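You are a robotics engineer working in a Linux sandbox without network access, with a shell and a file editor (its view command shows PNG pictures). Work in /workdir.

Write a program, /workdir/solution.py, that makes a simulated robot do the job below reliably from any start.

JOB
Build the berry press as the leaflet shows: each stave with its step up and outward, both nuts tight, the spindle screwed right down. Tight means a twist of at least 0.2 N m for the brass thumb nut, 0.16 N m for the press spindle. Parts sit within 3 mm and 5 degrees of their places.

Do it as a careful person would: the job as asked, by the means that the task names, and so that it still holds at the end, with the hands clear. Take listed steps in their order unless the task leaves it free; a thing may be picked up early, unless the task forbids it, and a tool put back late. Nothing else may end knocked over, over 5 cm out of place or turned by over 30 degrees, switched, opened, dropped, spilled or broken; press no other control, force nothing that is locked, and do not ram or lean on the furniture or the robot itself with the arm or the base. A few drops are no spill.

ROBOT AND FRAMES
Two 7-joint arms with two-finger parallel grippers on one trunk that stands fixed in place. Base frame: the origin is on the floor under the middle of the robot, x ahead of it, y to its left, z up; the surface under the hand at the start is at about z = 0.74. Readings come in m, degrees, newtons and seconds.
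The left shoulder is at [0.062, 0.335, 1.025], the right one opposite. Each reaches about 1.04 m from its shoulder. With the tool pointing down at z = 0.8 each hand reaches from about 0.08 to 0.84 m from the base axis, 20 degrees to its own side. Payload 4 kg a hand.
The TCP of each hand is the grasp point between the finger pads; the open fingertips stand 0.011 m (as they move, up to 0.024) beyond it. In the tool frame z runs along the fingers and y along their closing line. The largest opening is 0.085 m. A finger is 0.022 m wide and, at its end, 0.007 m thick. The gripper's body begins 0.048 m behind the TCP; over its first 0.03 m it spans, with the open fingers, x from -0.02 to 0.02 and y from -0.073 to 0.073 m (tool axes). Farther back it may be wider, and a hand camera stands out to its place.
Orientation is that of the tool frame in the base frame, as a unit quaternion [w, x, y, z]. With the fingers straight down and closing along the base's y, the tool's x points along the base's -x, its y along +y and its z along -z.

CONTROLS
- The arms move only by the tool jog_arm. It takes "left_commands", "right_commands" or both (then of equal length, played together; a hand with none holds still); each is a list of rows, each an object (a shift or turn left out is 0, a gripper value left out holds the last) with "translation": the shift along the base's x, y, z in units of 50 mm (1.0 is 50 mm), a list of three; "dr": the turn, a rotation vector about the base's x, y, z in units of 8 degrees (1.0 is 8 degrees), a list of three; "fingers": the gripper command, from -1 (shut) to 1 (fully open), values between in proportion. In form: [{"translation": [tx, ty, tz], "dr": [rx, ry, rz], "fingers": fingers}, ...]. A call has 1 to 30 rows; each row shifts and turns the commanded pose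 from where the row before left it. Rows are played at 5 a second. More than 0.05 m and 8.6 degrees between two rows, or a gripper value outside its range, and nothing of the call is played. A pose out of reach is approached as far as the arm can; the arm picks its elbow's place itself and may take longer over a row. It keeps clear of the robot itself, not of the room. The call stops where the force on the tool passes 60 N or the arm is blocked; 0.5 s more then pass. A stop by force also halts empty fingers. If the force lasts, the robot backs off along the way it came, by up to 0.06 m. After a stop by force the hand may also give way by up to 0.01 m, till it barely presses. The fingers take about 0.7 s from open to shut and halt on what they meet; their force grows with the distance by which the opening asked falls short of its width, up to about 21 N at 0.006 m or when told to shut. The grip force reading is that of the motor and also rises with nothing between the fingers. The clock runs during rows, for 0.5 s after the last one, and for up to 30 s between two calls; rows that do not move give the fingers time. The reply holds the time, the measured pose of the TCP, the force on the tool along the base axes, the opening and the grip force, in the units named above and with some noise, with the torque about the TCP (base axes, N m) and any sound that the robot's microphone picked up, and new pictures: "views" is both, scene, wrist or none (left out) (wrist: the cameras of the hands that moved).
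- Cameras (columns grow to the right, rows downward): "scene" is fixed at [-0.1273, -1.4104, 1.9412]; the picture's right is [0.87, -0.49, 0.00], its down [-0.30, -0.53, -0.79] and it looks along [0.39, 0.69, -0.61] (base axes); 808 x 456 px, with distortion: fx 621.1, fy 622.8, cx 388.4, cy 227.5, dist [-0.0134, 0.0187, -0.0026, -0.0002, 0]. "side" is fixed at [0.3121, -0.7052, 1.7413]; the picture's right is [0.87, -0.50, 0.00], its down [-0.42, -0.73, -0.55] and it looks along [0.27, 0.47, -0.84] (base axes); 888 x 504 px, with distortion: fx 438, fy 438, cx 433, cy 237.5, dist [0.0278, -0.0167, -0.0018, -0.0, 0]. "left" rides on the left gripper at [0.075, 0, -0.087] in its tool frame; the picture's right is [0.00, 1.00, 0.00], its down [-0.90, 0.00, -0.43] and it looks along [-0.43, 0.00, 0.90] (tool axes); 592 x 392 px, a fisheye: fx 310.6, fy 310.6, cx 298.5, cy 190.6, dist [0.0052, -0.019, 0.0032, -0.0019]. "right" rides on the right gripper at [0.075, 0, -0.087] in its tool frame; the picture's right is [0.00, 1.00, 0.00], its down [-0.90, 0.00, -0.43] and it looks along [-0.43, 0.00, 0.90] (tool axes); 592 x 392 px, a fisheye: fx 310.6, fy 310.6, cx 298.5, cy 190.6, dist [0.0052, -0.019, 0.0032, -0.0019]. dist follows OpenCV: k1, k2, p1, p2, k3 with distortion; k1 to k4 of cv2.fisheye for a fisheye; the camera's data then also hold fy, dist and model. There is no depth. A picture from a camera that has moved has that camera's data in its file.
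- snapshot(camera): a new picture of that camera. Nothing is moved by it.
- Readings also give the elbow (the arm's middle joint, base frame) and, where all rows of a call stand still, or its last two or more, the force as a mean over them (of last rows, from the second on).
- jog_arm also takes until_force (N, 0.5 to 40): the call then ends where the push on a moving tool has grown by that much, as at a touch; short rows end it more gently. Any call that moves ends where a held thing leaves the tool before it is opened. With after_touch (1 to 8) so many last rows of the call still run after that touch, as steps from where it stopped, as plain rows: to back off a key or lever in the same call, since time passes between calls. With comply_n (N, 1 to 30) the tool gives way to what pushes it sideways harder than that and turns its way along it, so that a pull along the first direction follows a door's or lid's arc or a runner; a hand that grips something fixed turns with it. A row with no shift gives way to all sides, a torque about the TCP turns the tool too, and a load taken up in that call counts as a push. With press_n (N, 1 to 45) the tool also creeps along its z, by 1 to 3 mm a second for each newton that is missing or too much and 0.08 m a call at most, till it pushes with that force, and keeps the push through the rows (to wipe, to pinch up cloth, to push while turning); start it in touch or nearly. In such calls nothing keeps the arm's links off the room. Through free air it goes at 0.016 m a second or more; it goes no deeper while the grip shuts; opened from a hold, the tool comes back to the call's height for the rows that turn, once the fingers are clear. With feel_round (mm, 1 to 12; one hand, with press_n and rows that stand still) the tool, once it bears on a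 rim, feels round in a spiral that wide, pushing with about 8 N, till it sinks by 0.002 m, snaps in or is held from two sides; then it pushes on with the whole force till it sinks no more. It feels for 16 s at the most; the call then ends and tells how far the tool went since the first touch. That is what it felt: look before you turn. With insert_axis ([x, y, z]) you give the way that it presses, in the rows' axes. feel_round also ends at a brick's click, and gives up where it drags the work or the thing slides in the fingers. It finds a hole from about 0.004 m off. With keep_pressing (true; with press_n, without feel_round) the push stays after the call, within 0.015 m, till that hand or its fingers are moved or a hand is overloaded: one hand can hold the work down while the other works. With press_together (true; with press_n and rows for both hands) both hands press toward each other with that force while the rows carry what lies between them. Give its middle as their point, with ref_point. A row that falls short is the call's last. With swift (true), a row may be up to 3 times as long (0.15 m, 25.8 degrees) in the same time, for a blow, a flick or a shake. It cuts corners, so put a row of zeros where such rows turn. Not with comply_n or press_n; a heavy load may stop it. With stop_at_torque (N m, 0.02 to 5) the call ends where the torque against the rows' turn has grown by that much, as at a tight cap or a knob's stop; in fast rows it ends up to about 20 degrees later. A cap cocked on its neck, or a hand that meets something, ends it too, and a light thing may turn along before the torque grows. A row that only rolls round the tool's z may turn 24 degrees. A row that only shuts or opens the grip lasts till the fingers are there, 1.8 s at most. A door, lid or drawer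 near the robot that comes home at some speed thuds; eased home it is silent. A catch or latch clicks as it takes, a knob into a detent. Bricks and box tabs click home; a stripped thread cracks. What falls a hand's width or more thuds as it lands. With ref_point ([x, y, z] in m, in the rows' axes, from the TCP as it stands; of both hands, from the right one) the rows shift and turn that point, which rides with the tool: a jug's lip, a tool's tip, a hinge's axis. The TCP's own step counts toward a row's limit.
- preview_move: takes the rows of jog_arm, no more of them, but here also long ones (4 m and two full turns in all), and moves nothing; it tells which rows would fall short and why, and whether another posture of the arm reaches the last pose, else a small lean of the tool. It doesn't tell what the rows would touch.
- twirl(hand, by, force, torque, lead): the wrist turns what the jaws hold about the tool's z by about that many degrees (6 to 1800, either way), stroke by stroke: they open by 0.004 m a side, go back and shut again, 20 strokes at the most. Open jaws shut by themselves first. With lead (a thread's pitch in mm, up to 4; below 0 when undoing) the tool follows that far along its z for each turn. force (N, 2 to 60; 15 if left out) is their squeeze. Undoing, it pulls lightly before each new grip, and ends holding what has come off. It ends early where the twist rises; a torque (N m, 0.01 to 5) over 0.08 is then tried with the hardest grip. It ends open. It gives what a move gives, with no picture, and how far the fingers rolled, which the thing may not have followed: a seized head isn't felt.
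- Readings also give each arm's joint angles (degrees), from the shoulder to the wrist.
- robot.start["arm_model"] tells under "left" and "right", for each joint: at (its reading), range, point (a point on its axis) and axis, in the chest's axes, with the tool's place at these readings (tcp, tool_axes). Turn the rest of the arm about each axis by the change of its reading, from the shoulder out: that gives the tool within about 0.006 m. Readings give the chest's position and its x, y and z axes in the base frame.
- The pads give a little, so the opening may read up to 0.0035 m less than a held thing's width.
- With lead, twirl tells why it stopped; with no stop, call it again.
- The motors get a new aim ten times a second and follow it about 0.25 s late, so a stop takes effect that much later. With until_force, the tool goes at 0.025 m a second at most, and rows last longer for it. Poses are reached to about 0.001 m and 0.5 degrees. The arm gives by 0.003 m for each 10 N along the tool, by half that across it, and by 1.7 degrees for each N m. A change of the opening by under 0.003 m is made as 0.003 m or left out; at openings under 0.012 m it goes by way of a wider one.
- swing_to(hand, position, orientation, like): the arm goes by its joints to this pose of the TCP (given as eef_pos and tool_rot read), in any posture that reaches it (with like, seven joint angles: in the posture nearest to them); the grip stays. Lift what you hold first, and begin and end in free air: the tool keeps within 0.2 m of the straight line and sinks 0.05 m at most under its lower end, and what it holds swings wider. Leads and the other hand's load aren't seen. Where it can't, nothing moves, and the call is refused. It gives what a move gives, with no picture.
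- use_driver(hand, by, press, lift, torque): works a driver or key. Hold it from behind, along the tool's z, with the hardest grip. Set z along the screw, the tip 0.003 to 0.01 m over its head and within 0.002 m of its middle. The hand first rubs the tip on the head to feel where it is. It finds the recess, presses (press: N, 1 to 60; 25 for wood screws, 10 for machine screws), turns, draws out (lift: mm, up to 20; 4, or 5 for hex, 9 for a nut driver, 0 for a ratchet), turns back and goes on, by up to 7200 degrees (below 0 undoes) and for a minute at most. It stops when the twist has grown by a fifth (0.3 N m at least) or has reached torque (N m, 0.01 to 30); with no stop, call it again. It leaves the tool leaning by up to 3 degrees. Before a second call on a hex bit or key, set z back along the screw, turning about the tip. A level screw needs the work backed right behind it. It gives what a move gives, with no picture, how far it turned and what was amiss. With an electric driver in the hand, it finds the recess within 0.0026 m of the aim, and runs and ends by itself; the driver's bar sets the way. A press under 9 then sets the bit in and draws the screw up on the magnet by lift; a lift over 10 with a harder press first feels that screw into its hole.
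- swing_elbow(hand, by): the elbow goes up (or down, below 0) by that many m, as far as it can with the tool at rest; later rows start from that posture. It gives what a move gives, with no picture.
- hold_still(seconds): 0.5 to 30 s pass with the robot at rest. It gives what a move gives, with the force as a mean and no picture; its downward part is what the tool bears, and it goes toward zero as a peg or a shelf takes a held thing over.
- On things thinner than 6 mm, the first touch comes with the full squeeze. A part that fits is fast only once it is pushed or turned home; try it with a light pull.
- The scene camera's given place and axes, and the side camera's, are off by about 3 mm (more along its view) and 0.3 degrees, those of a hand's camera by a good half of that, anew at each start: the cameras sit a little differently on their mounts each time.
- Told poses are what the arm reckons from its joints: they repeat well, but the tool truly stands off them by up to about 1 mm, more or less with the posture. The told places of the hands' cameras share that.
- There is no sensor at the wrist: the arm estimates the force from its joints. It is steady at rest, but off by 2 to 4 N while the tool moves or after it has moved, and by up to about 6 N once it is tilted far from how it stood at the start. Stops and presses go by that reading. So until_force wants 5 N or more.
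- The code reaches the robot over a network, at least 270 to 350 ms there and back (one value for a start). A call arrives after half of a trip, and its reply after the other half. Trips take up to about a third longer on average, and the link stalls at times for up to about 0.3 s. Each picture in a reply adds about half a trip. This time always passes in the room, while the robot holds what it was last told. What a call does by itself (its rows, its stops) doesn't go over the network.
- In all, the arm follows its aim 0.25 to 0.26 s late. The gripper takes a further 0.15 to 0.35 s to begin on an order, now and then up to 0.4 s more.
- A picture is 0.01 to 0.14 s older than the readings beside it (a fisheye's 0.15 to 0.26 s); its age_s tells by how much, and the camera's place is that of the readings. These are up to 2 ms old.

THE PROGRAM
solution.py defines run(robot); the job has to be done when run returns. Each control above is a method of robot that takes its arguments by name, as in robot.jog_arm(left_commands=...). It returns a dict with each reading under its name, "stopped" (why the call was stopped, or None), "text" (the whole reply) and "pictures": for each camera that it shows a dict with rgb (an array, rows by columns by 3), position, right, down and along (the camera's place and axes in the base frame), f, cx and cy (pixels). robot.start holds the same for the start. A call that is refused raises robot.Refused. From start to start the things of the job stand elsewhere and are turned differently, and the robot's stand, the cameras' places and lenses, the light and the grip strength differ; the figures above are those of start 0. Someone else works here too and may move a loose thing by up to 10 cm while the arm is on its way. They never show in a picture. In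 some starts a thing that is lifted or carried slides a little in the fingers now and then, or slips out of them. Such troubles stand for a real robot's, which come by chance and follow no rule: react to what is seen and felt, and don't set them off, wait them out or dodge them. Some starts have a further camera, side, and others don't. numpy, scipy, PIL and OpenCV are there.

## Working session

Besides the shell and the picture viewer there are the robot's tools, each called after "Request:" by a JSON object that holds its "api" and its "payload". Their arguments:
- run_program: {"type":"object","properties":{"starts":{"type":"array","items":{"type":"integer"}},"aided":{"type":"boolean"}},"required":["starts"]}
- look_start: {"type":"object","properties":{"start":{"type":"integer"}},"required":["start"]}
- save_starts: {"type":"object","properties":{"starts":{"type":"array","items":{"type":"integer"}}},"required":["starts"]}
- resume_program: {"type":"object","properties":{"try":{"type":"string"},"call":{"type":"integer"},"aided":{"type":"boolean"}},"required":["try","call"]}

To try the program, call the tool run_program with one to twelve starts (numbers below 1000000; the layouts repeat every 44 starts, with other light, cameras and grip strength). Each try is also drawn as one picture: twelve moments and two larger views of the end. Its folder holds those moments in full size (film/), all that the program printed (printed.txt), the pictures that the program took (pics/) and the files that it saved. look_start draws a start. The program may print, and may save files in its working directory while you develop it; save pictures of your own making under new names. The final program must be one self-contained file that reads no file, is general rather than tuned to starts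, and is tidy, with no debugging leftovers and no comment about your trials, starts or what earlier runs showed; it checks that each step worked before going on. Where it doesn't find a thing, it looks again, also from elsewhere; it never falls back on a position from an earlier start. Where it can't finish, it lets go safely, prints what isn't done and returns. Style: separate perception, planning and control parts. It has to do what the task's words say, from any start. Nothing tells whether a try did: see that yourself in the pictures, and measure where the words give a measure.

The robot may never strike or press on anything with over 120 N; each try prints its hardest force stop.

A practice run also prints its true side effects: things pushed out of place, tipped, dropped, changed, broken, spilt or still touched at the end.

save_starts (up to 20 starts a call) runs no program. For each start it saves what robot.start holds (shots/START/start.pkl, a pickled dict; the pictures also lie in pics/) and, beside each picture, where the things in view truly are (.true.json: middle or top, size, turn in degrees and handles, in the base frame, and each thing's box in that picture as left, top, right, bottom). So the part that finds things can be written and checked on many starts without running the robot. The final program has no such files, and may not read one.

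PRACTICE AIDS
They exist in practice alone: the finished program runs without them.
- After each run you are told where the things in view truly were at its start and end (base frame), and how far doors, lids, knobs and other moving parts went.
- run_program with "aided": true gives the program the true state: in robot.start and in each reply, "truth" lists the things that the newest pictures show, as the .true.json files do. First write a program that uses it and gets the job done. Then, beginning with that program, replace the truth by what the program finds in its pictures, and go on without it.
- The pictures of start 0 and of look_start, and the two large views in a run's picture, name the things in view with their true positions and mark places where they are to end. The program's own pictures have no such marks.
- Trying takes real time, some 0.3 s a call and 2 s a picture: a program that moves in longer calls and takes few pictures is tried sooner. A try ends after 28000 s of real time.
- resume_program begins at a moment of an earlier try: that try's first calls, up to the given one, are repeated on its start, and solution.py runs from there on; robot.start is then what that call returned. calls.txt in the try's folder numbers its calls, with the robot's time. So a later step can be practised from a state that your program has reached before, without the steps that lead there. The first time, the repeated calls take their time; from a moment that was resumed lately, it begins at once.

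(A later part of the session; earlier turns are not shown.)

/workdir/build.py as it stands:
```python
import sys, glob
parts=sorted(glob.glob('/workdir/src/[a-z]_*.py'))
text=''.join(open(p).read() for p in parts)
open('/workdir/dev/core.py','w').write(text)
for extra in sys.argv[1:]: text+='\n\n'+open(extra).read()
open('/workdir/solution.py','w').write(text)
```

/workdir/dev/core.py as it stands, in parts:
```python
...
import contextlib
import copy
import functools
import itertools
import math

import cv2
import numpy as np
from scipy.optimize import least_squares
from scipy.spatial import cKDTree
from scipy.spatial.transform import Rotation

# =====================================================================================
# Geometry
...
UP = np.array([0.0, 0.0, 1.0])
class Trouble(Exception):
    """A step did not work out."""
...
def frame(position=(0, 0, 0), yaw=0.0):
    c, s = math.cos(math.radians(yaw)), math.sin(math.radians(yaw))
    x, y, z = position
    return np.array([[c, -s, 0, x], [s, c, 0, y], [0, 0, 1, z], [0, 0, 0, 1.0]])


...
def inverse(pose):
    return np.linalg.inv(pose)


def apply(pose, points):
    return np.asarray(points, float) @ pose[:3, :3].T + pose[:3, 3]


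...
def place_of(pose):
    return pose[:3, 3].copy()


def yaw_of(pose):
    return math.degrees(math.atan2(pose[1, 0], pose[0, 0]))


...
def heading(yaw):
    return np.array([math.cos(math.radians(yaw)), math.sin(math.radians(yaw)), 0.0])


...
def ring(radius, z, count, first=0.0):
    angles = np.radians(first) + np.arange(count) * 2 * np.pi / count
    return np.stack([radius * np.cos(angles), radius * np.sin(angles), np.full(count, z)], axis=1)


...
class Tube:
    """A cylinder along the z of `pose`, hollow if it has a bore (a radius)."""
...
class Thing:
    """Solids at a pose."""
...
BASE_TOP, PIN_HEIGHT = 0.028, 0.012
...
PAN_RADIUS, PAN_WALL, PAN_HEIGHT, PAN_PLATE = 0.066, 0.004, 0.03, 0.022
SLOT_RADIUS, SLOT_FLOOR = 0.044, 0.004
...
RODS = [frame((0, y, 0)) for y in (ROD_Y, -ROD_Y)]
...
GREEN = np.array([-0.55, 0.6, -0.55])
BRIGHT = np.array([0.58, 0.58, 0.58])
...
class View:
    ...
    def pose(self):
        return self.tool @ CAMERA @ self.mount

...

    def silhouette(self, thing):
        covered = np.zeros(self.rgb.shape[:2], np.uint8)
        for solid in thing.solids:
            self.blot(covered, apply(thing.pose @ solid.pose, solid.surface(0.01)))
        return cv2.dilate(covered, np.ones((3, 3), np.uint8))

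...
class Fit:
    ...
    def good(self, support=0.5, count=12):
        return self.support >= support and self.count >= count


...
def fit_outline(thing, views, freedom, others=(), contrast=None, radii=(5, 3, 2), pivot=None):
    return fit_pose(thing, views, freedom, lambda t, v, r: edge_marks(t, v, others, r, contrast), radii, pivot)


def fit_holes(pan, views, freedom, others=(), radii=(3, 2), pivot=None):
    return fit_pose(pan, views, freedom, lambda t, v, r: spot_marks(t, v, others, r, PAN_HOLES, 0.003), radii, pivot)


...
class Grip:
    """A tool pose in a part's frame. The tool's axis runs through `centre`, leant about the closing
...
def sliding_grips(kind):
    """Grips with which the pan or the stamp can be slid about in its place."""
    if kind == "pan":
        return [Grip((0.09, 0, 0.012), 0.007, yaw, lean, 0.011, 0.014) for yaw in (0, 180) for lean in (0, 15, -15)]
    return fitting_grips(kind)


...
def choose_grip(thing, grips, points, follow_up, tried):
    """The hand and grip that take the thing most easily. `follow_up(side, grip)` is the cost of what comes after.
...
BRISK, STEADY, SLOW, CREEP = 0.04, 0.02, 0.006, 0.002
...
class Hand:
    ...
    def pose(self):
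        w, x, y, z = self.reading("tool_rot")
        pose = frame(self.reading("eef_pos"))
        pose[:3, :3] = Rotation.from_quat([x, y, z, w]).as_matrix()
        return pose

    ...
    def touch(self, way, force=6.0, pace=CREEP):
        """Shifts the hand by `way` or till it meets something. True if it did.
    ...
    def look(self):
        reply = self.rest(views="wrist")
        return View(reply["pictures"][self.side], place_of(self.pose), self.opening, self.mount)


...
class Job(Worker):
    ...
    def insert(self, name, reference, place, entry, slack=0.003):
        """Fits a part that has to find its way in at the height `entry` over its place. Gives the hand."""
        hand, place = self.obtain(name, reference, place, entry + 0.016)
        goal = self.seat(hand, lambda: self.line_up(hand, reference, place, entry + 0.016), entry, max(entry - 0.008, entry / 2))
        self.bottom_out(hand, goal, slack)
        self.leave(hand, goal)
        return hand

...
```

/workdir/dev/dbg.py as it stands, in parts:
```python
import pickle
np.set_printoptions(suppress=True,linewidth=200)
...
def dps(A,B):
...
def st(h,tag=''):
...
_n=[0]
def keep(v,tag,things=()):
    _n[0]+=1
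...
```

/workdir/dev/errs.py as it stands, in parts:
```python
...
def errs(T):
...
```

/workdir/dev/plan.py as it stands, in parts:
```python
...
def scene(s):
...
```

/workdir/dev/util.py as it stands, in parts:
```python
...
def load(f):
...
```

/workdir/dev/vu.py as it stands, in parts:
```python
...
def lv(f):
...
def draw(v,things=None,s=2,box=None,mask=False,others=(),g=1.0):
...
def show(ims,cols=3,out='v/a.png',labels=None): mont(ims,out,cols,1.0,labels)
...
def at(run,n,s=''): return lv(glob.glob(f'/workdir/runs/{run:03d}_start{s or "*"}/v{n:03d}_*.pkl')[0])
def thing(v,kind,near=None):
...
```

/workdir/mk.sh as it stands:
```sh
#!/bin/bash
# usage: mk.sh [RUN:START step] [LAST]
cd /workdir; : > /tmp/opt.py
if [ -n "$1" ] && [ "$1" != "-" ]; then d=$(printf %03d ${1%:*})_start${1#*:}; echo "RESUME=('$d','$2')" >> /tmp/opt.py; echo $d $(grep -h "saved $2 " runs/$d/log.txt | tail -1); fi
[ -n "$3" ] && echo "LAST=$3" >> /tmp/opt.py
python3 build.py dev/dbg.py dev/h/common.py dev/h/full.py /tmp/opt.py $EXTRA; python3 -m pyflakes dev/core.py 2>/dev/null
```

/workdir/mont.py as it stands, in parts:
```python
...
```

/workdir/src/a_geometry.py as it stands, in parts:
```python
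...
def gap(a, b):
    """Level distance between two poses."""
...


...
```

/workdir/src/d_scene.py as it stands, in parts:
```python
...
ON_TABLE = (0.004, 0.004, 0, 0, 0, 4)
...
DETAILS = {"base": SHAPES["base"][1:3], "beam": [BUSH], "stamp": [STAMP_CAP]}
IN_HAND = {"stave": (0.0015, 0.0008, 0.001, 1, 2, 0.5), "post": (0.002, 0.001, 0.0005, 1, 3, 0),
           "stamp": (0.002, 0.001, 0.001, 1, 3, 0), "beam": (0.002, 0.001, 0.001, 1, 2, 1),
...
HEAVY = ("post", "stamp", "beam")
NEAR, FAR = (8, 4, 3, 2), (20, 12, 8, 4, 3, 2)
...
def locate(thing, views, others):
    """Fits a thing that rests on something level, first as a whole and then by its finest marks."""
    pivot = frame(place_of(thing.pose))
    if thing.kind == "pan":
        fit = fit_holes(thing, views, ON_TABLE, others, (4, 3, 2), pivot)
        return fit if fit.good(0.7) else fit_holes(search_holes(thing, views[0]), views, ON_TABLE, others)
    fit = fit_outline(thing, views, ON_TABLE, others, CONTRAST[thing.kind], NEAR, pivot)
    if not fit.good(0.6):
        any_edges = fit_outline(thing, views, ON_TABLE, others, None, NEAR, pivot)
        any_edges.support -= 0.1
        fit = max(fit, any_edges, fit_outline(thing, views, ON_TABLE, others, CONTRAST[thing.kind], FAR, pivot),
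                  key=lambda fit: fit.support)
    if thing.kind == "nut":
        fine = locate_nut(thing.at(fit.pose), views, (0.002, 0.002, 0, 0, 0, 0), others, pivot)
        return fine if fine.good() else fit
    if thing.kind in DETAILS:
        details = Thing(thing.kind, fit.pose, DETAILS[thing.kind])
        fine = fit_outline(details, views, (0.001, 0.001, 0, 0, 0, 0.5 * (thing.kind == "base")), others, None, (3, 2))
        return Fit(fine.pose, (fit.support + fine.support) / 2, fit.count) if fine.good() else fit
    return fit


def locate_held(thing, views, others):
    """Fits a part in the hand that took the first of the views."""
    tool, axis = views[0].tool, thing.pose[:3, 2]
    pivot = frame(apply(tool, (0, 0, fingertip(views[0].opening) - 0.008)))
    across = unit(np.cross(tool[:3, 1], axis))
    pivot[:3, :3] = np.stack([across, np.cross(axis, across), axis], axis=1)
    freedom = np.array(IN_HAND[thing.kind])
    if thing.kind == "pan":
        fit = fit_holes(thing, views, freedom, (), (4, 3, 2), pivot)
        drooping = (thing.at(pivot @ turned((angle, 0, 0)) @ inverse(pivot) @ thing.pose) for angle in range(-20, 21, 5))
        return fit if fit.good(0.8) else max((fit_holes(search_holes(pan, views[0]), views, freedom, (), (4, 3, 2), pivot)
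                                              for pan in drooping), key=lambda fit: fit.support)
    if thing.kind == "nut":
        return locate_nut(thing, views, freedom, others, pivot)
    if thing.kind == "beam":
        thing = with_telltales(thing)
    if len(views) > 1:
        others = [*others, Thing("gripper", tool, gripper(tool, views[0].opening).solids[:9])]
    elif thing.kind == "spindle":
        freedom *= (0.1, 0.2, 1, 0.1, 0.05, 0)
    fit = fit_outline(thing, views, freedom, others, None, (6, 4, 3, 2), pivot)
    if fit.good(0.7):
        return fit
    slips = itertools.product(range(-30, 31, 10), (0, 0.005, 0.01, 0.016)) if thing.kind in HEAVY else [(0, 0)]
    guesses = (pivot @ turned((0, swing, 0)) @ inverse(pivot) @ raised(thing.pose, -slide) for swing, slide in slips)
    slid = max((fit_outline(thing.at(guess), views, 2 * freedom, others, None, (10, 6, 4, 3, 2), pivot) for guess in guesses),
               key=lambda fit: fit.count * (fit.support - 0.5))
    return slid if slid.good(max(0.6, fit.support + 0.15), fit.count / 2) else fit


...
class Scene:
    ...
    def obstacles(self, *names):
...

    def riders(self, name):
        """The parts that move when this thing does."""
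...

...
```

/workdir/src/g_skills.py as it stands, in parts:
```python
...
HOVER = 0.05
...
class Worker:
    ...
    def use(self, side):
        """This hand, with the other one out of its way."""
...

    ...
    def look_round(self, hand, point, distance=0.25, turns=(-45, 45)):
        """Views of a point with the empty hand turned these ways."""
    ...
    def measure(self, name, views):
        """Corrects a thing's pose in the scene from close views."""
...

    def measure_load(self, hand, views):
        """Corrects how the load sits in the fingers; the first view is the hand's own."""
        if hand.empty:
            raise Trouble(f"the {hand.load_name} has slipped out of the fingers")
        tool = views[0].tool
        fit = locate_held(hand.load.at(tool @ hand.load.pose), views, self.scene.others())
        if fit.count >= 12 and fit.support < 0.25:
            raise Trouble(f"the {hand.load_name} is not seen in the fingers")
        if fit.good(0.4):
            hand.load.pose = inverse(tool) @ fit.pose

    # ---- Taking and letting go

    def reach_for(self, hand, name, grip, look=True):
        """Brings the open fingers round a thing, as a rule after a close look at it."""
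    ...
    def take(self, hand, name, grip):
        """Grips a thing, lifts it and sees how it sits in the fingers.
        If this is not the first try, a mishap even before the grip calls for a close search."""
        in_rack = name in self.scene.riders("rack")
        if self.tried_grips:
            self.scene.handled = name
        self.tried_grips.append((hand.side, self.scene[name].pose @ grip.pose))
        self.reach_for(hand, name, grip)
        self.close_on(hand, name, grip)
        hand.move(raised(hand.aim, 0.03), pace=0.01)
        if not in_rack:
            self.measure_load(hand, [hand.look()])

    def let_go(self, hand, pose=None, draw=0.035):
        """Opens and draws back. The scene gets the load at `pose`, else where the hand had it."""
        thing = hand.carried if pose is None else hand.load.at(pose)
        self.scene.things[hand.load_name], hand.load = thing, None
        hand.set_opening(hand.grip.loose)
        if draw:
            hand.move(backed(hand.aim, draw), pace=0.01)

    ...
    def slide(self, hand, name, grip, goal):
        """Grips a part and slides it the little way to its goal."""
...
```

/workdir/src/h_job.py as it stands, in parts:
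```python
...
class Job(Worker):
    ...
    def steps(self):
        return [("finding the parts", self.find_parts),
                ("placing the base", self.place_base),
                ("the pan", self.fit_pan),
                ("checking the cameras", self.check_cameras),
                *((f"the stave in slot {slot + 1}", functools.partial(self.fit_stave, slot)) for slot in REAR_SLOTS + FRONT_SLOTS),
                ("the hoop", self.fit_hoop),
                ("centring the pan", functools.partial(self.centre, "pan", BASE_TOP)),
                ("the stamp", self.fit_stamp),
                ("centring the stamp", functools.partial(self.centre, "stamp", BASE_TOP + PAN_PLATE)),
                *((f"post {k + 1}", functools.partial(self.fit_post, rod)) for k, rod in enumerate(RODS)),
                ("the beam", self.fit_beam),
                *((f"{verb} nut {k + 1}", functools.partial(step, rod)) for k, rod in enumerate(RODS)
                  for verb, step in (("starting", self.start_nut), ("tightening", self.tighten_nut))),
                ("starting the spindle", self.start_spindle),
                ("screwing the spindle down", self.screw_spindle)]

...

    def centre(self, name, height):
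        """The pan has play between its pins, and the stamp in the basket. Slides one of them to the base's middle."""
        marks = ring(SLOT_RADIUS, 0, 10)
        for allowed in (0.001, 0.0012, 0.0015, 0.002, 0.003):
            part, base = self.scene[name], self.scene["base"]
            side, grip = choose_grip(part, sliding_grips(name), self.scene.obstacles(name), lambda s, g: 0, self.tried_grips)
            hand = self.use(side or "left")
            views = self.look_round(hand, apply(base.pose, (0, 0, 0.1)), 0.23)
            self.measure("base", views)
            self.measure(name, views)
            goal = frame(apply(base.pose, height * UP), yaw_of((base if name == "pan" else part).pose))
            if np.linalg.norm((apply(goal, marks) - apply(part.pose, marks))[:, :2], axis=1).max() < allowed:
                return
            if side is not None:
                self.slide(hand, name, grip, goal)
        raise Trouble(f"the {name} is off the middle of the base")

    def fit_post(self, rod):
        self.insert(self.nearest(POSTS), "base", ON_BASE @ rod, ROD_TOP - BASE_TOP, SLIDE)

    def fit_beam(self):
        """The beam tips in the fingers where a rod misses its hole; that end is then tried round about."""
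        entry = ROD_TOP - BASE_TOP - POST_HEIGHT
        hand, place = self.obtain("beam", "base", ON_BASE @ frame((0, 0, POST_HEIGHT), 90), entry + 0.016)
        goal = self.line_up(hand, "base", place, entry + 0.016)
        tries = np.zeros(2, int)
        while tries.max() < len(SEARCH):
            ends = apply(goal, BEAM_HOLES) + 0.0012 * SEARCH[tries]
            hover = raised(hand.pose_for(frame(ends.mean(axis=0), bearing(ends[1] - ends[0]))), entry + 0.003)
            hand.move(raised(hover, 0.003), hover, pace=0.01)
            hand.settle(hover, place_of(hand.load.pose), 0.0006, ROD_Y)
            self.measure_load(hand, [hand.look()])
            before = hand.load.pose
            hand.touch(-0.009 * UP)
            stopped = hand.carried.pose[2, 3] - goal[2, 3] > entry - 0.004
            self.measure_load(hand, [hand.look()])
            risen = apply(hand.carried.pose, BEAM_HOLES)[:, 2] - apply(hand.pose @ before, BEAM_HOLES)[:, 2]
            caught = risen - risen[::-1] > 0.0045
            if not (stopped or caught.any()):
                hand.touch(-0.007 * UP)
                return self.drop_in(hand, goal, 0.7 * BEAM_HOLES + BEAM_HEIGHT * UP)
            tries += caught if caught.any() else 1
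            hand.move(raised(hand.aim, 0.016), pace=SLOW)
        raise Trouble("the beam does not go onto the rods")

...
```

View /workdir/v/a.png

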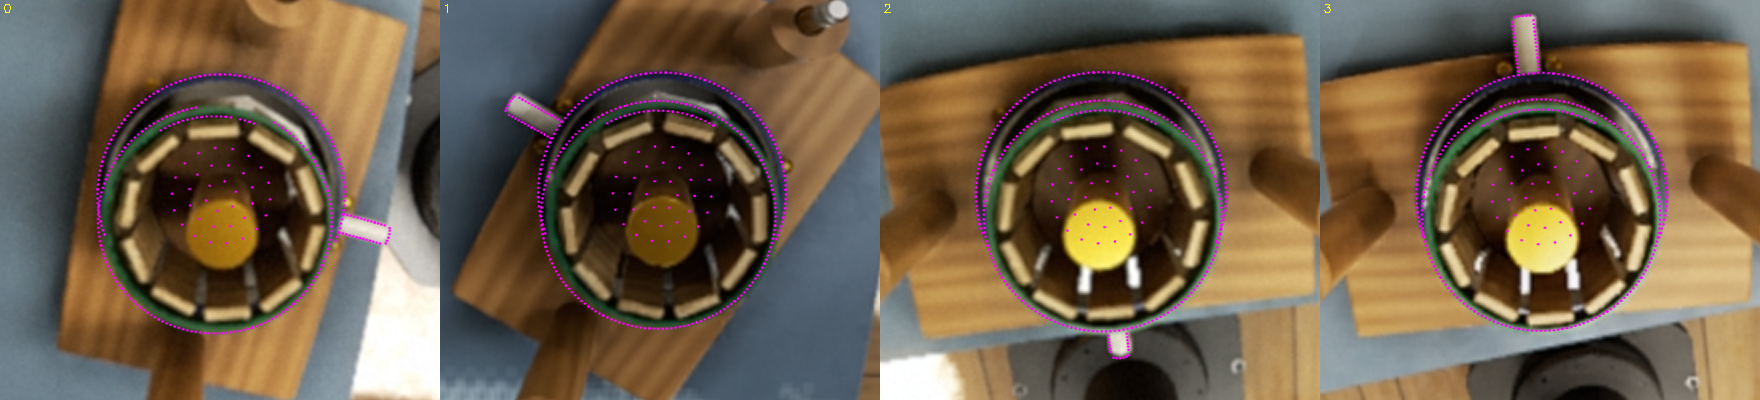

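```bash
cd /workdir; cat > /tmp/e3.py <<'EOF'
from vu import *
import re,ast
from errs import errs
def num(f): return int(os.path.basename(f)[1:].split('_')[0])
cases=[]
for d in sorted(glob.glob('runs/068_start*')):
    L=open(d+'/log.txt').read()
    for step in (15,17,20):
        m=re.search(r'\[(\d+)\] == step %d '%step,L)
        if not m: continue
        n=int(m.group(1)); T=[x for x in re.finditer(r'TRUTH (.*)',L[:m.start()])][-1]; E=errs(ast.literal_eval(T.group(1)))
        vs=[lv(f) for f in sorted(glob.glob(d+'/v*.pkl'),key=num) if num(f)>n][:2]
        th=vs[-1].things; get=lambda k:[t for t in th if t.kind==k][0]; oth=lambda k:[t for t in th if t.kind!=k]
        b=locate(get('base'),vs,oth('base')).pose
        cases.append((step,vs,b,get('hoop'),oth('hoop'),E['hoop'][0]))
for R,bore,H,con,occ in ((.0505,.0465,.016,GREEN,1),(.0505,0,.016,GREEN,1),(.051,0,.016,GREEN,1),(.05,0,.016,GREEN,1),(.0515,0,.016,GREEN,1),(.051,0,.016,None,1),(.051,.0475,.016,GREEN,1),(.051,.047,.016,GREEN,0)):
    E=[];S=[]
    for step,vs,b,h,O,e in cases:
        t=Thing('hoop',h.pose,[Tube(R,(0,H),'green',bore=bore)])
        f=fit_outline(t,vs,ON_TABLE,[o for o in O if occ or o.kind!='stave'],con,NEAR)
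        E.append(1000*place_of(inverse(b)@f.pose)[:2]-e); S.append(f.support)
    E=np.linalg.norm(E,axis=1); print(R,bore,H,con is None,occ,'support %.2f'%np.mean(S),'rms by step',[round(float(np.sqrt((E[k::3]**2).mean())),2) for k in range(3)],'max',np.round(np.sort(E)[-3:],1))
step,vs,b,h,O,e=cases[1]
f=fit_outline(h,vs,ON_TABLE,O,GREEN,NEAR)
show([draw(v,x,4,(place_of(h.pose)+(0,0,.016),90,90),others=O) for v in vs[:1] for x in ([h.at(f.pose)],[])],2)
EOF
cd dev; PYTHONPATH=$PYTHONPATH:. python3 /tmp/e3.py
```

```text
0.0505 0.0465 0.016 False 1 support 0.65 rms by step [0.65, 0.83, 1.48] max [1.6 2.3 3.2]
0.0505 0 0.016 False 1 support 0.64 rms by step [1.29, 1.03, 1.9] max [2.4 2.6 2.8]
0.051 0 0.016 False 1 support 0.61 rms by step [1.27, 0.84, 2.06] max [2.8 3.2 3.5]
0.05 0 0.016 False 1 support 0.64 rms by step [1.22, 1.34, 1.67] max [2.2 2.2 2.5]
0.0515 0 0.016 False 1 support 0.52 rms by step [1.52, 1.06, 2.64] max [3.6 3.7 4. ]
0.051 0 0.016 True 1 support 0.63 rms by step [2.23, 2.39, 4.48] max [4.  4.2 9.9]
0.051 0.0475 0.016 False 1 support 0.58 rms by step [1.25, 0.78, 1.92] max [2.9 3.5 3.6]
0.051 0.047 0.016 False 0 support 0.61 rms by step [1.25, 0.83, 1.69] max [2.5 3.4 3.4]
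```

View /workdir/v/a.png

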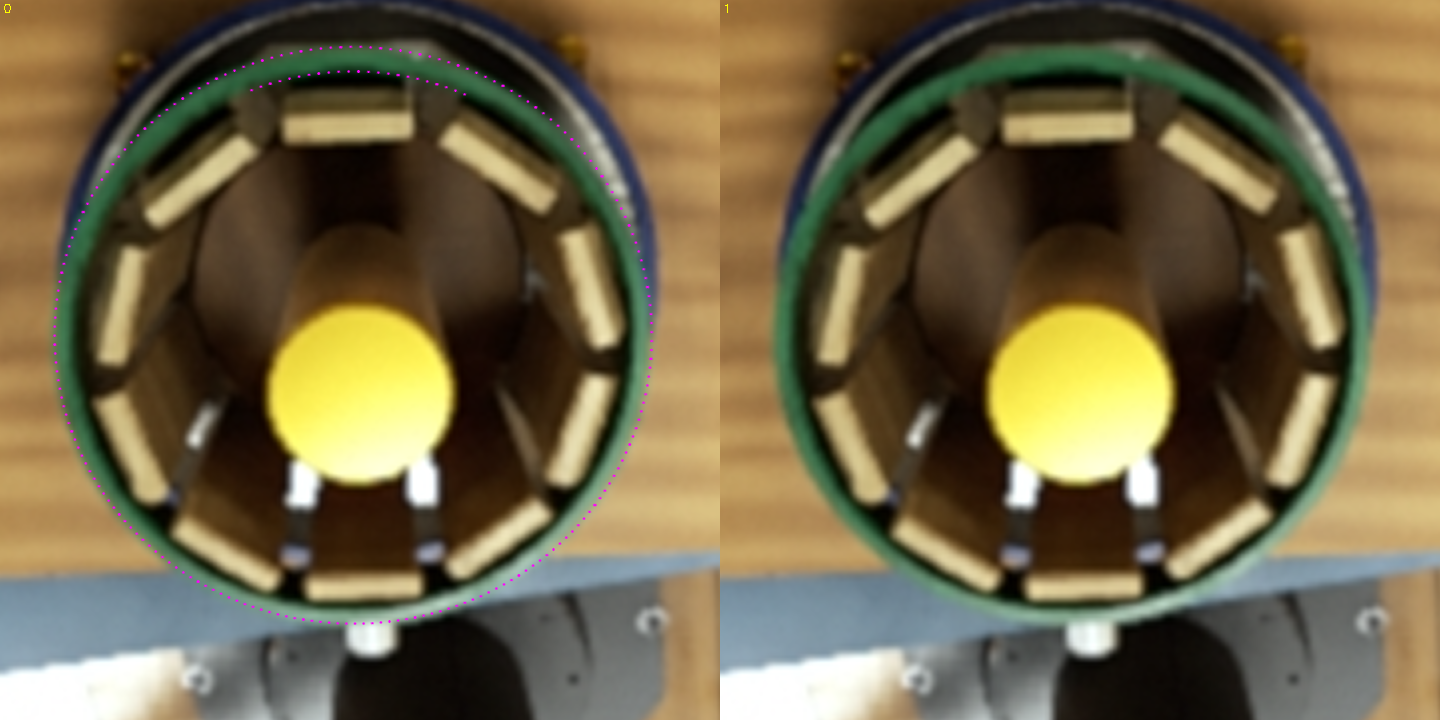

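```bash
cd /workdir; python3 - <<'EOF'
s=open('/tmp/e3.py').read()
a=s.index('for R,bore'); 
s=s[:a]+'''
for R,bore,H,con,occ in ((.0505,.0465,.016,GREEN,1),(.0505,.047,.016,GREEN,1),(.0505,.0475,.016,GREEN,1),(.05,.047,.016,GREEN,1),(.0502,.0472,.016,GREEN,1),(.0502,.0472,.015,GREEN,1),(.0502,.0472,.017,GREEN,1),(.0502,.0472,.016,None,1)):
    E=[];S=[]
    for step,vs,b,h,O,e in cases:
        t=Thing('hoop',h.pose,[Tube(R,(H-.0001,H),'green',bore=bore)])
        f=fit_outline(t,vs,ON_TABLE,[o for o in O if occ or o.kind!='stave'],con,NEAR)
        E.append(1000*place_of(inverse(b)@f.pose)[:2]-e); S.append(f.support)
    E=np.linalg.norm(E,axis=1); print(R,bore,H,con is None,occ,'support %.2f'%np.mean(S),'%.2f'%min(S),'rms by step',[round(float(np.sqrt((E[k::3]**2).mean())),2) for k in range(3)],'max',np.round(np.sort(E)[-3:],1))
'''
open('/tmp/e3.py','w').write(s)
EOF
cd dev; PYTHONPATH=$PYTHONPATH:. python3 /tmp/e3.py
```

```text
0.0505 0.0465 0.016 False 1 support 0.65 0.44 rms by step [0.65, 0.98, 1.47] max [1.9 2.4 3.2]
0.0505 0.047 0.016 False 1 support 0.64 0.39 rms by step [0.64, 0.8, 1.5] max [1.5 2.3 3.3]
0.0505 0.0475 0.016 False 1 support 0.60 0.38 rms by step [1.03, 0.88, 1.52] max [2.5 2.7 3. ]
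0.05 0.047 0.016 False 1 support 0.60 0.44 rms by step [0.99, 1.15, 1.7] max [1.9 2.  3.5]
0.0502 0.0472 0.016 False 1 support 0.62 0.43 rms by step [0.91, 1.14, 1.64] max [2.1 2.2 3.6]
0.0502 0.0472 0.015 False 1 support 0.57 0.44 rms by step [1.13, 1.36, 1.75] max [2.  2.3 3.6]
0.0502 0.0472 0.017 False 1 support 0.62 0.38 rms by step [0.92, 0.84, 1.62] max [2.  2.4 3.5]
0.0502 0.0472 0.016 True 1 support 0.63 0.46 rms by step [2.38, 2.39, 4.12] max [ 3.4  4.3 10.2]
```

```bash
cd /workdir; sed -n '/^class Tube/,/^class Thing/p' src/a_geometry.py
```

```text
class Tube:
    """A cylinder along the z of `pose`, hollow if it has a bore (a radius)."""

    def __init__(self, radius, zs, paint=None, bore=0.0, pose=np.eye(4)):
        self.radius, self.bore, self.paint = radius, bore, paint
        self.half = np.array([radius, radius, abs(zs[1] - zs[0]) / 2])
        self.pose = pose @ frame((0, 0, (zs[0] + zs[1]) / 2))

    def distance(self, points):
        r = np.hypot(points[..., 0], points[..., 1])
        across = np.maximum(r - self.radius, self.bore - r) if self.bore else r - self.radius
        over = np.abs(points[..., 2]) - self.half[2]
        return np.hypot(np.maximum(across, 0), np.maximum(over, 0)) + np.minimum(np.maximum(across, over), 0)

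    def entry(self, origin, directions):
        near, far = _slab(origin[2], directions[:, 2], self.half[2])
        a, b = _barrel(origin, directions, self.radius)
        near, far = np.maximum(near, a), np.minimum(far, b)
        if self.bore:
            a, b = _barrel(origin, directions, self.bore)
            near = np.where((a < near) & (near < b), b, near)
        return np.where((near < far) & (far > 0), near, np.inf)

    @functools.lru_cache(maxsize=2000)
    def surface(self, spacing):
        radii = steps(self.bore, self.radius, spacing)
        heights = steps(-self.half[2], self.half[2], spacing)
        circles = {(r, z) for r in radii for z in (heights[0], heights[-1])} | {(self.radius, z) for z in heights}
        return np.vstack([ring(r, z, max(1 if r == 0 else 6, int(2 * np.pi * r / spacing)))
                          for r, z in sorted(circles)])

    def outline(self, eye, spacing):
        rows = []
        level = math.hypot(eye[0], eye[1])
        for z in (-self.half[2], self.half[2]):
            cap_seen = eye[2] * np.sign(z) > self.half[2]
            for radius, sense in ((self.radius, 1), (self.bore, -1)):
                if radius == 0 or (sense < 0 and not cap_seen):
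                    continue
                for out in ring(1.0, 0.0, max(16, int(2 * np.pi * radius / spacing))):
                    wall_seen = sense * (out @ eye - radius) > 0
                    point, tangent = radius * out + z * UP, np.array([-out[1], out[0], 0.0])
                    if cap_seen and (not wall_seen or (sense < 0 and self.bore < 0.01)):
                        rows.append((point, tangent, -sense * out))
                    elif wall_seen and not cap_seen:
                        rows.append((point, tangent, -np.sign(z) * UP))
        if level > self.radius:
            spread = math.degrees(math.acos(self.radius / level))
            for out in (heading(bearing(eye) + spread), heading(bearing(eye) - spread)):
                rows += [(self.radius * out + z * UP, UP, -out)
                         for z in 0.85 * steps(-self.half[2], self.half[2], spacing)]
        return np.array(rows).reshape(-1, 3, 3)


class Thing:
```

```bash
cd /workdir; python3 - <<'EOF'
import sys; sys.path.insert(0,'/workdir/dev'); from ed import *
sub('a','''(sense < 0 and self.bore < 0.01)):''','''(sense < 0 and (self.bore < 0.01 or self.half[2] < 0.001))):''')
EOF
python3 build.py; cd dev; PYTHONPATH=$PYTHONPATH:. python3 /tmp/e3.py
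```

```text
0.0505 0.0465 0.016 False 1 support 0.54 0.27 rms by step [0.76, 0.85, 2.28] max [1.7 1.7 6.4]
0.0505 0.047 0.016 False 1 support 0.47 0.26 rms by step [0.94, 1.05, 2.74] max [2.2 2.3 7.5]
0.0505 0.0475 0.016 False 1 support 0.41 0.26 rms by step [1.14, 1.21, 3.26] max [2.8 2.9 8.1]
0.05 0.047 0.016 False 1 support 0.45 0.25 rms by step [1.44, 1.58, 2.7] max [2.3 2.4 7.3]
0.0502 0.0472 0.016 False 1 support 0.43 0.24 rms by step [1.2, 1.35, 3.0] max [2.5 2.5 8.1]
0.0502 0.0472 0.015 False 1 support 0.42 0.23 rms by step [1.52, 1.73, 2.77] max [2.2 2.5 7.4]
0.0502 0.0472 0.017 False 1 support 0.43 0.26 rms by step [1.19, 1.39, 3.24] max [2.9 2.9 8.3]
0.0502 0.0472 0.016 True 1 support 0.61 0.40 rms by step [2.23, 2.46, 3.54] max [3.8 4.  8.4]
```

```bash
cd /workdir; python3 - <<'EOF'
s=open('/tmp/e3.py').read()
a=s.index('for R,bore'); 
s=s[:a]+'''
import copy
def green(v,k):
    v=copy.copy(v); g=v.rgb[...,1]-np.maximum(v.rgb[...,0],v.rgb[...,2]); v.rgb=np.dstack([k*np.clip(g,0,None)]*3); return v
for R,bore,H0,H,k in ((.0505,.0465,.0159,.016,3),(.0505,.0465,0,.016,3),(.051,.0465,.0159,.016,3),(.0505,.046,.0159,.016,3),(.0505,.047,.0159,.016,3),(.05,.0465,.0159,.016,3),(.0505,.0465,.0169,.017,3),(.0505,.0465,.0159,.016,1.5)):
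    E=[];S=[]
    for step,vs,b,h,O,e in cases:
        t=Thing('hoop',h.pose,[Tube(R,(H0,H),'green',bore=bore)])
        f=fit_outline(t,[green(v,k) for v in vs],ON_TABLE,O,BRIGHT,NEAR)
        E.append(1000*place_of(inverse(b)@f.pose)[:2]-e); S.append(f.support)
    E=np.linalg.norm(E,axis=1); print(R,bore,H0,H,k,'support %.2f'%np.mean(S),'%.2f'%min(S),'rms by step',[round(float(np.sqrt((E[k::3]**2).mean())),2) for k in range(3)],'max',np.round(np.sort(E)[-3:],1))
'''
open('/tmp/e3.py','w').write(s)
EOF
cd dev; PYTHONPATH=$PYTHONPATH:. python3 /tmp/e3.py
```

```text
0.0505 0.0465 0.0159 0.016 3 support 0.87 0.67 rms by step [0.68, 0.86, 0.76] max [1.2 1.5 1.6]
0.0505 0.0465 0 0.016 3 support 0.89 0.71 rms by step [0.7, 0.95, 0.76] max [1.4 1.4 1.6]
0.051 0.0465 0.0159 0.016 3 support 0.75 0.58 rms by step [0.66, 0.88, 0.74] max [1.2 1.5 1.6]
0.0505 0.046 0.0159 0.016 3 support 0.75 0.58 rms by step [0.76, 1.02, 0.77] max [1.5 1.7 1.8]
0.0505 0.047 0.0159 0.016 3 support 0.91 0.81 rms by step [0.68, 0.85, 0.74] max [1.1 1.3 1.6]
0.05 0.0465 0.0159 0.016 3 support 0.89 0.79 rms by step [0.68, 0.9, 0.74] max [1.2 1.3 1.7]
0.0505 0.0465 0.0169 0.017 3 support 0.80 0.67 rms by step [0.76, 0.94, 0.75] max [1.2 1.2 1.7]
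0.0505 0.0465 0.0159 0.016 1.5 support 0.87 0.67 rms by step [0.68, 0.87, 0.76] max [1.2 1.5 1.6]
```

```bash
cd /workdir; cat > /tmp/ed2.py <<'EOF'
import sys; sys.path.insert(0,'/workdir/dev'); from ed import *
sub('a','''(sense < 0 and (self.bore < 0.01 or self.half[2] < 0.001))):''','''(sense < 0 and self.bore < 0.01)):''')
sub('c','''    def silhouette(self, thing):''','''    def greens(self):
        """This view with only its green things bright."""
        view = copy.copy(self)
        red, green, blue = np.moveaxis(self.rgb, -1, 0)
        view.rgb = np.dstack([3 * np.maximum(green - np.maximum(red, blue), 0)] * 3)
        return view

    def silhouette(self, thing):''')
sub('d','''        fit = fit_holes(thing, views, ON_TABLE, others, (4, 3, 2), pivot)
        return''','''        fit = fit_holes(thing, views, ON_TABLE, others, (4, 3, 2), pivot)
        if fit.count < 12:
            return fit_outline(thing, views, ON_TABLE, others, None, (4, 3, 2), pivot)
        return''')
sub('d','''    if thing.kind in DETAILS:
''','''    if thing.kind == "hoop":
        fine = fit_outline(thing.at(fit.pose), [view.greens() for view in views], ON_TABLE, others, BRIGHT, NEAR, pivot)
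        return fine if fine.good(0.6) else fit
    if thing.kind in DETAILS:
''')
sub('d','''(0, 0.005, 0.01, 0.016)) if thing.kind in HEAVY''','''steps(0, 0.03, 0.003)) if thing.kind in HEAVY''')
sub('d','''"post": (0.002, 0.001, 0.0005, 1, 3, 0)''','''"post": (0.002, 0.001, 0.0005, 1, 3, 0)''')
sub('e','''    """Grips with which the pan or the stamp can be slid about in its place."""
''','''    """Grips with which the pan, the hoop or the stamp can be slid about in its place.
    The hoop is taken together with the top of a stave."""
    if kind == "hoop":
        return [Grip(0.0445 * heading(a) + 0.008 * UP, 0, a + turn, 0, 0.012, 0.012) for a in range(0, 360, 36) for turn in (-90, 90)]
''')
sub('h','''                ("centring the pan", functools.partial(self.centre, "pan", BASE_TOP)),
                ("the stamp", self.fit_stamp),
                ("centring the stamp", functools.partial(self.centre, "stamp", BASE_TOP + PAN_PLATE)),
                *((f"post {k + 1}", functools.partial(self.fit_post, rod)) for k, rod in enumerate(RODS)),
''','''                ("the stamp", self.fit_stamp),
                *((f"post {k + 1}", functools.partial(self.fit_post, rod)) for k, rod in enumerate(RODS)),
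                *((f"centring the {name}", functools.partial(self.centre, name)) for name in ("pan", "hoop", "stamp")),
''')
cut('h','''    def centre(self, name, height):''','''    def fit_post(self, rod):''','')
sub('h','''    def fit_beam(self):''','''    def centre(self, name):
        """The pan has play between its pins, and so have the hoop and the stamp on it. Slides one to the base's middle."""
        part, base, marks = self.scene[name], self.scene["base"], ring(SLOT_RADIUS, 0, 10)
        part.pose = frame(place_of(part.pose), yaw_of(self.scene["pan"].pose))
        for allowed in (0.001, 0.0012, 0.0015, 0.002, 0.003):
            side, grip = choose_grip(part, sliding_grips(name), self.scene.obstacles(name), lambda s, g: 0, self.tried_grips)
            hand = self.use(side or "left")
            views = self.look_round(hand, apply(base.pose, (0, 0, 0.1)), 0.23)
            self.measure("base", views)
            self.measure(name, views)
            goal = frame((*base.pose[:2, 3], part.pose[2, 3]), yaw_of((base if name == "pan" else part).pose))
            if np.linalg.norm(apply(goal, marks) - apply(part.pose, marks), axis=1).max() < allowed:
                return
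            if side is not None:
                self.slide(hand, name, grip, goal)
        raise Trouble(f"the {name} is off the middle of the base")

    def fit_beam(self):''')
EOF
python3 /tmp/ed2.py; python3 build.py; grep -n "def centre" -B8 src/h_job.py | head -20; cat > /tmp/e3.py <<'EOF'
from vu import *
import time
ims=[]
for r,s,n in ((63,27,503),(68,64,525),(68,64,527),(68,71,647),(68,71,649),(68,71,666)):
    v=lv(glob.glob('runs/%03d_start%d/v%d_*.pkl'%(r,s,n))[0]); thing=v.things[-1]; O=v.things[:-1]
    t0=time.time(); f=locate_held(thing,[v],O); print(r,s,n,dps(thing.pose,f.pose),'%.2f'%f.support,f.count,'%.1fs'%(time.time()-t0))
    ims+=[draw(v,[thing.at(f.pose)],2,(apply(v.tool,(0,0,.03)),60,75))]
show(ims,6)
EOF
cd dev; PYTHONPATH=$PYTHONPATH:. python3 /tmp/e3.py
```

```text
196-        self.drop_in(hand, raised(goal, -lift), ring(HOOP_RADIUS + 0.005, HOOP_HEIGHT, 10))
197-
198-    def fit_stamp(self):
199-        self.insert("stamp", "pan", frame((0, 0, PAN_PLATE)), SLOT_FLOOR + STAVE_LENGTH - PAN_PLATE, SLIDE)
200-
201-    def fit_post(self, rod):
202-        self.insert(self.nearest(POSTS), "base", ON_BASE @ rod, ROD_TOP - BASE_TOP, SLIDE)
203-
204:    def centre(self, name):
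63 27 503 [ -2.7  -1.  -26.5][0.3 0.2 0.1] 0.79 121 2.4s
68 64 525 [  0.3   1.6 -31.3][0.8 0.  0.1] 0.77 124 2.3s
68 64 527 [-41.5 -23.1 -20.5][-11.2  20.3   0. ] 0.73 102 2.3s
68 71 647 [ -5.8   4.4 -30. ][2.6 1.7 0.5] 0.81 121 2.3s
68 71 649 [-52.2 -30.6 -14.5][-13.9  24.8   0.1] 0.63 112 2.3s
68 71 666 [-54.1 -34.1 -13.4][-15.5  25.7  -0.2] 0.71 117 2.3s
```

View /workdir/v/a.png

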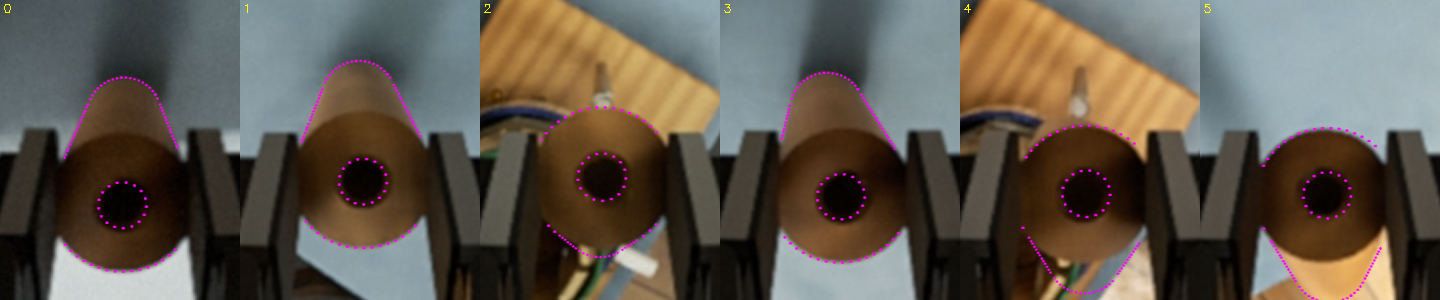

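```bash
cd /workdir; cat > /tmp/ed2.py <<'EOF'
import sys; sys.path.insert(0,'/workdir/dev'); from ed import *
sub('g','''        if fit.good(0.4):
            hand.load.pose = inverse(tool) @ fit.pose
''','''        if fit.good(0.4):
            hand.load.pose = inverse(tool) @ fit.pose
        if gap(hand.load.pose, inverse(hand.grip.pose)) > 0.02:
            raise Trouble(f"the {hand.load_name} has slid far in the fingers")
''')
sub('g','''        """Grips a thing, lifts it and sees how it sits in the fingers.
        If this is not the first try, a mishap even before the grip calls for a close search."""
        in_rack = name in self.scene.riders("rack")
''','''        """Grips a thing, lifts it, sees how it sits in the fingers, and puts it back if it sits badly.
        If this is not the first try, a mishap even before the grip calls for a close search."""
        thing, in_rack = self.scene[name], name in self.scene.riders("rack")
''')
sub('g','''self.scene[name].pose @ grip.pose))
        self.reach_for(hand, name, grip)''','''thing.pose @ grip.pose))
        self.reach_for(hand, name, grip)''')
sub('g','''        if not in_rack:
            self.measure_load(hand, [hand.look()])
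''','''        try:
            if not in_rack:
                self.measure_load(hand, [hand.look()])
        except Trouble:
            if not hand.empty:
                hand.touch(-0.03 * UP, pace=SLOW)
                self.let_go(hand, thing.pose, HOVER)
            raise
''')
sub('d','steps(0, 0.03, 0.003)','steps(0, 0.033, 0.003)')
EOF
python3 /tmp/ed2.py; grep -n "def at" -A6 src/a_geometry.py; ./mk.sh 68:63 r2 3; grep -n "saved r" runs/068_start63/log.txt | head -3
```

```text
247:    def at(self, pose):
248-        return Thing(self.kind, pose, self.solids)
249-
250-    def distance(self, points):
251-        return np.min([s.distance(apply(inverse(self.pose @ s.pose), points)) for s in self.solids], axis=0)
252-
253-    def entries(self, eye, directions):
068_start63 [168] saved r2 clock 398.1 real 397
52:[168] saved r2 clock 398.1 real 397
67:[212] saved r3 clock 503.5 real 459
76:[249] saved r4 clock 590.6 real 506
```

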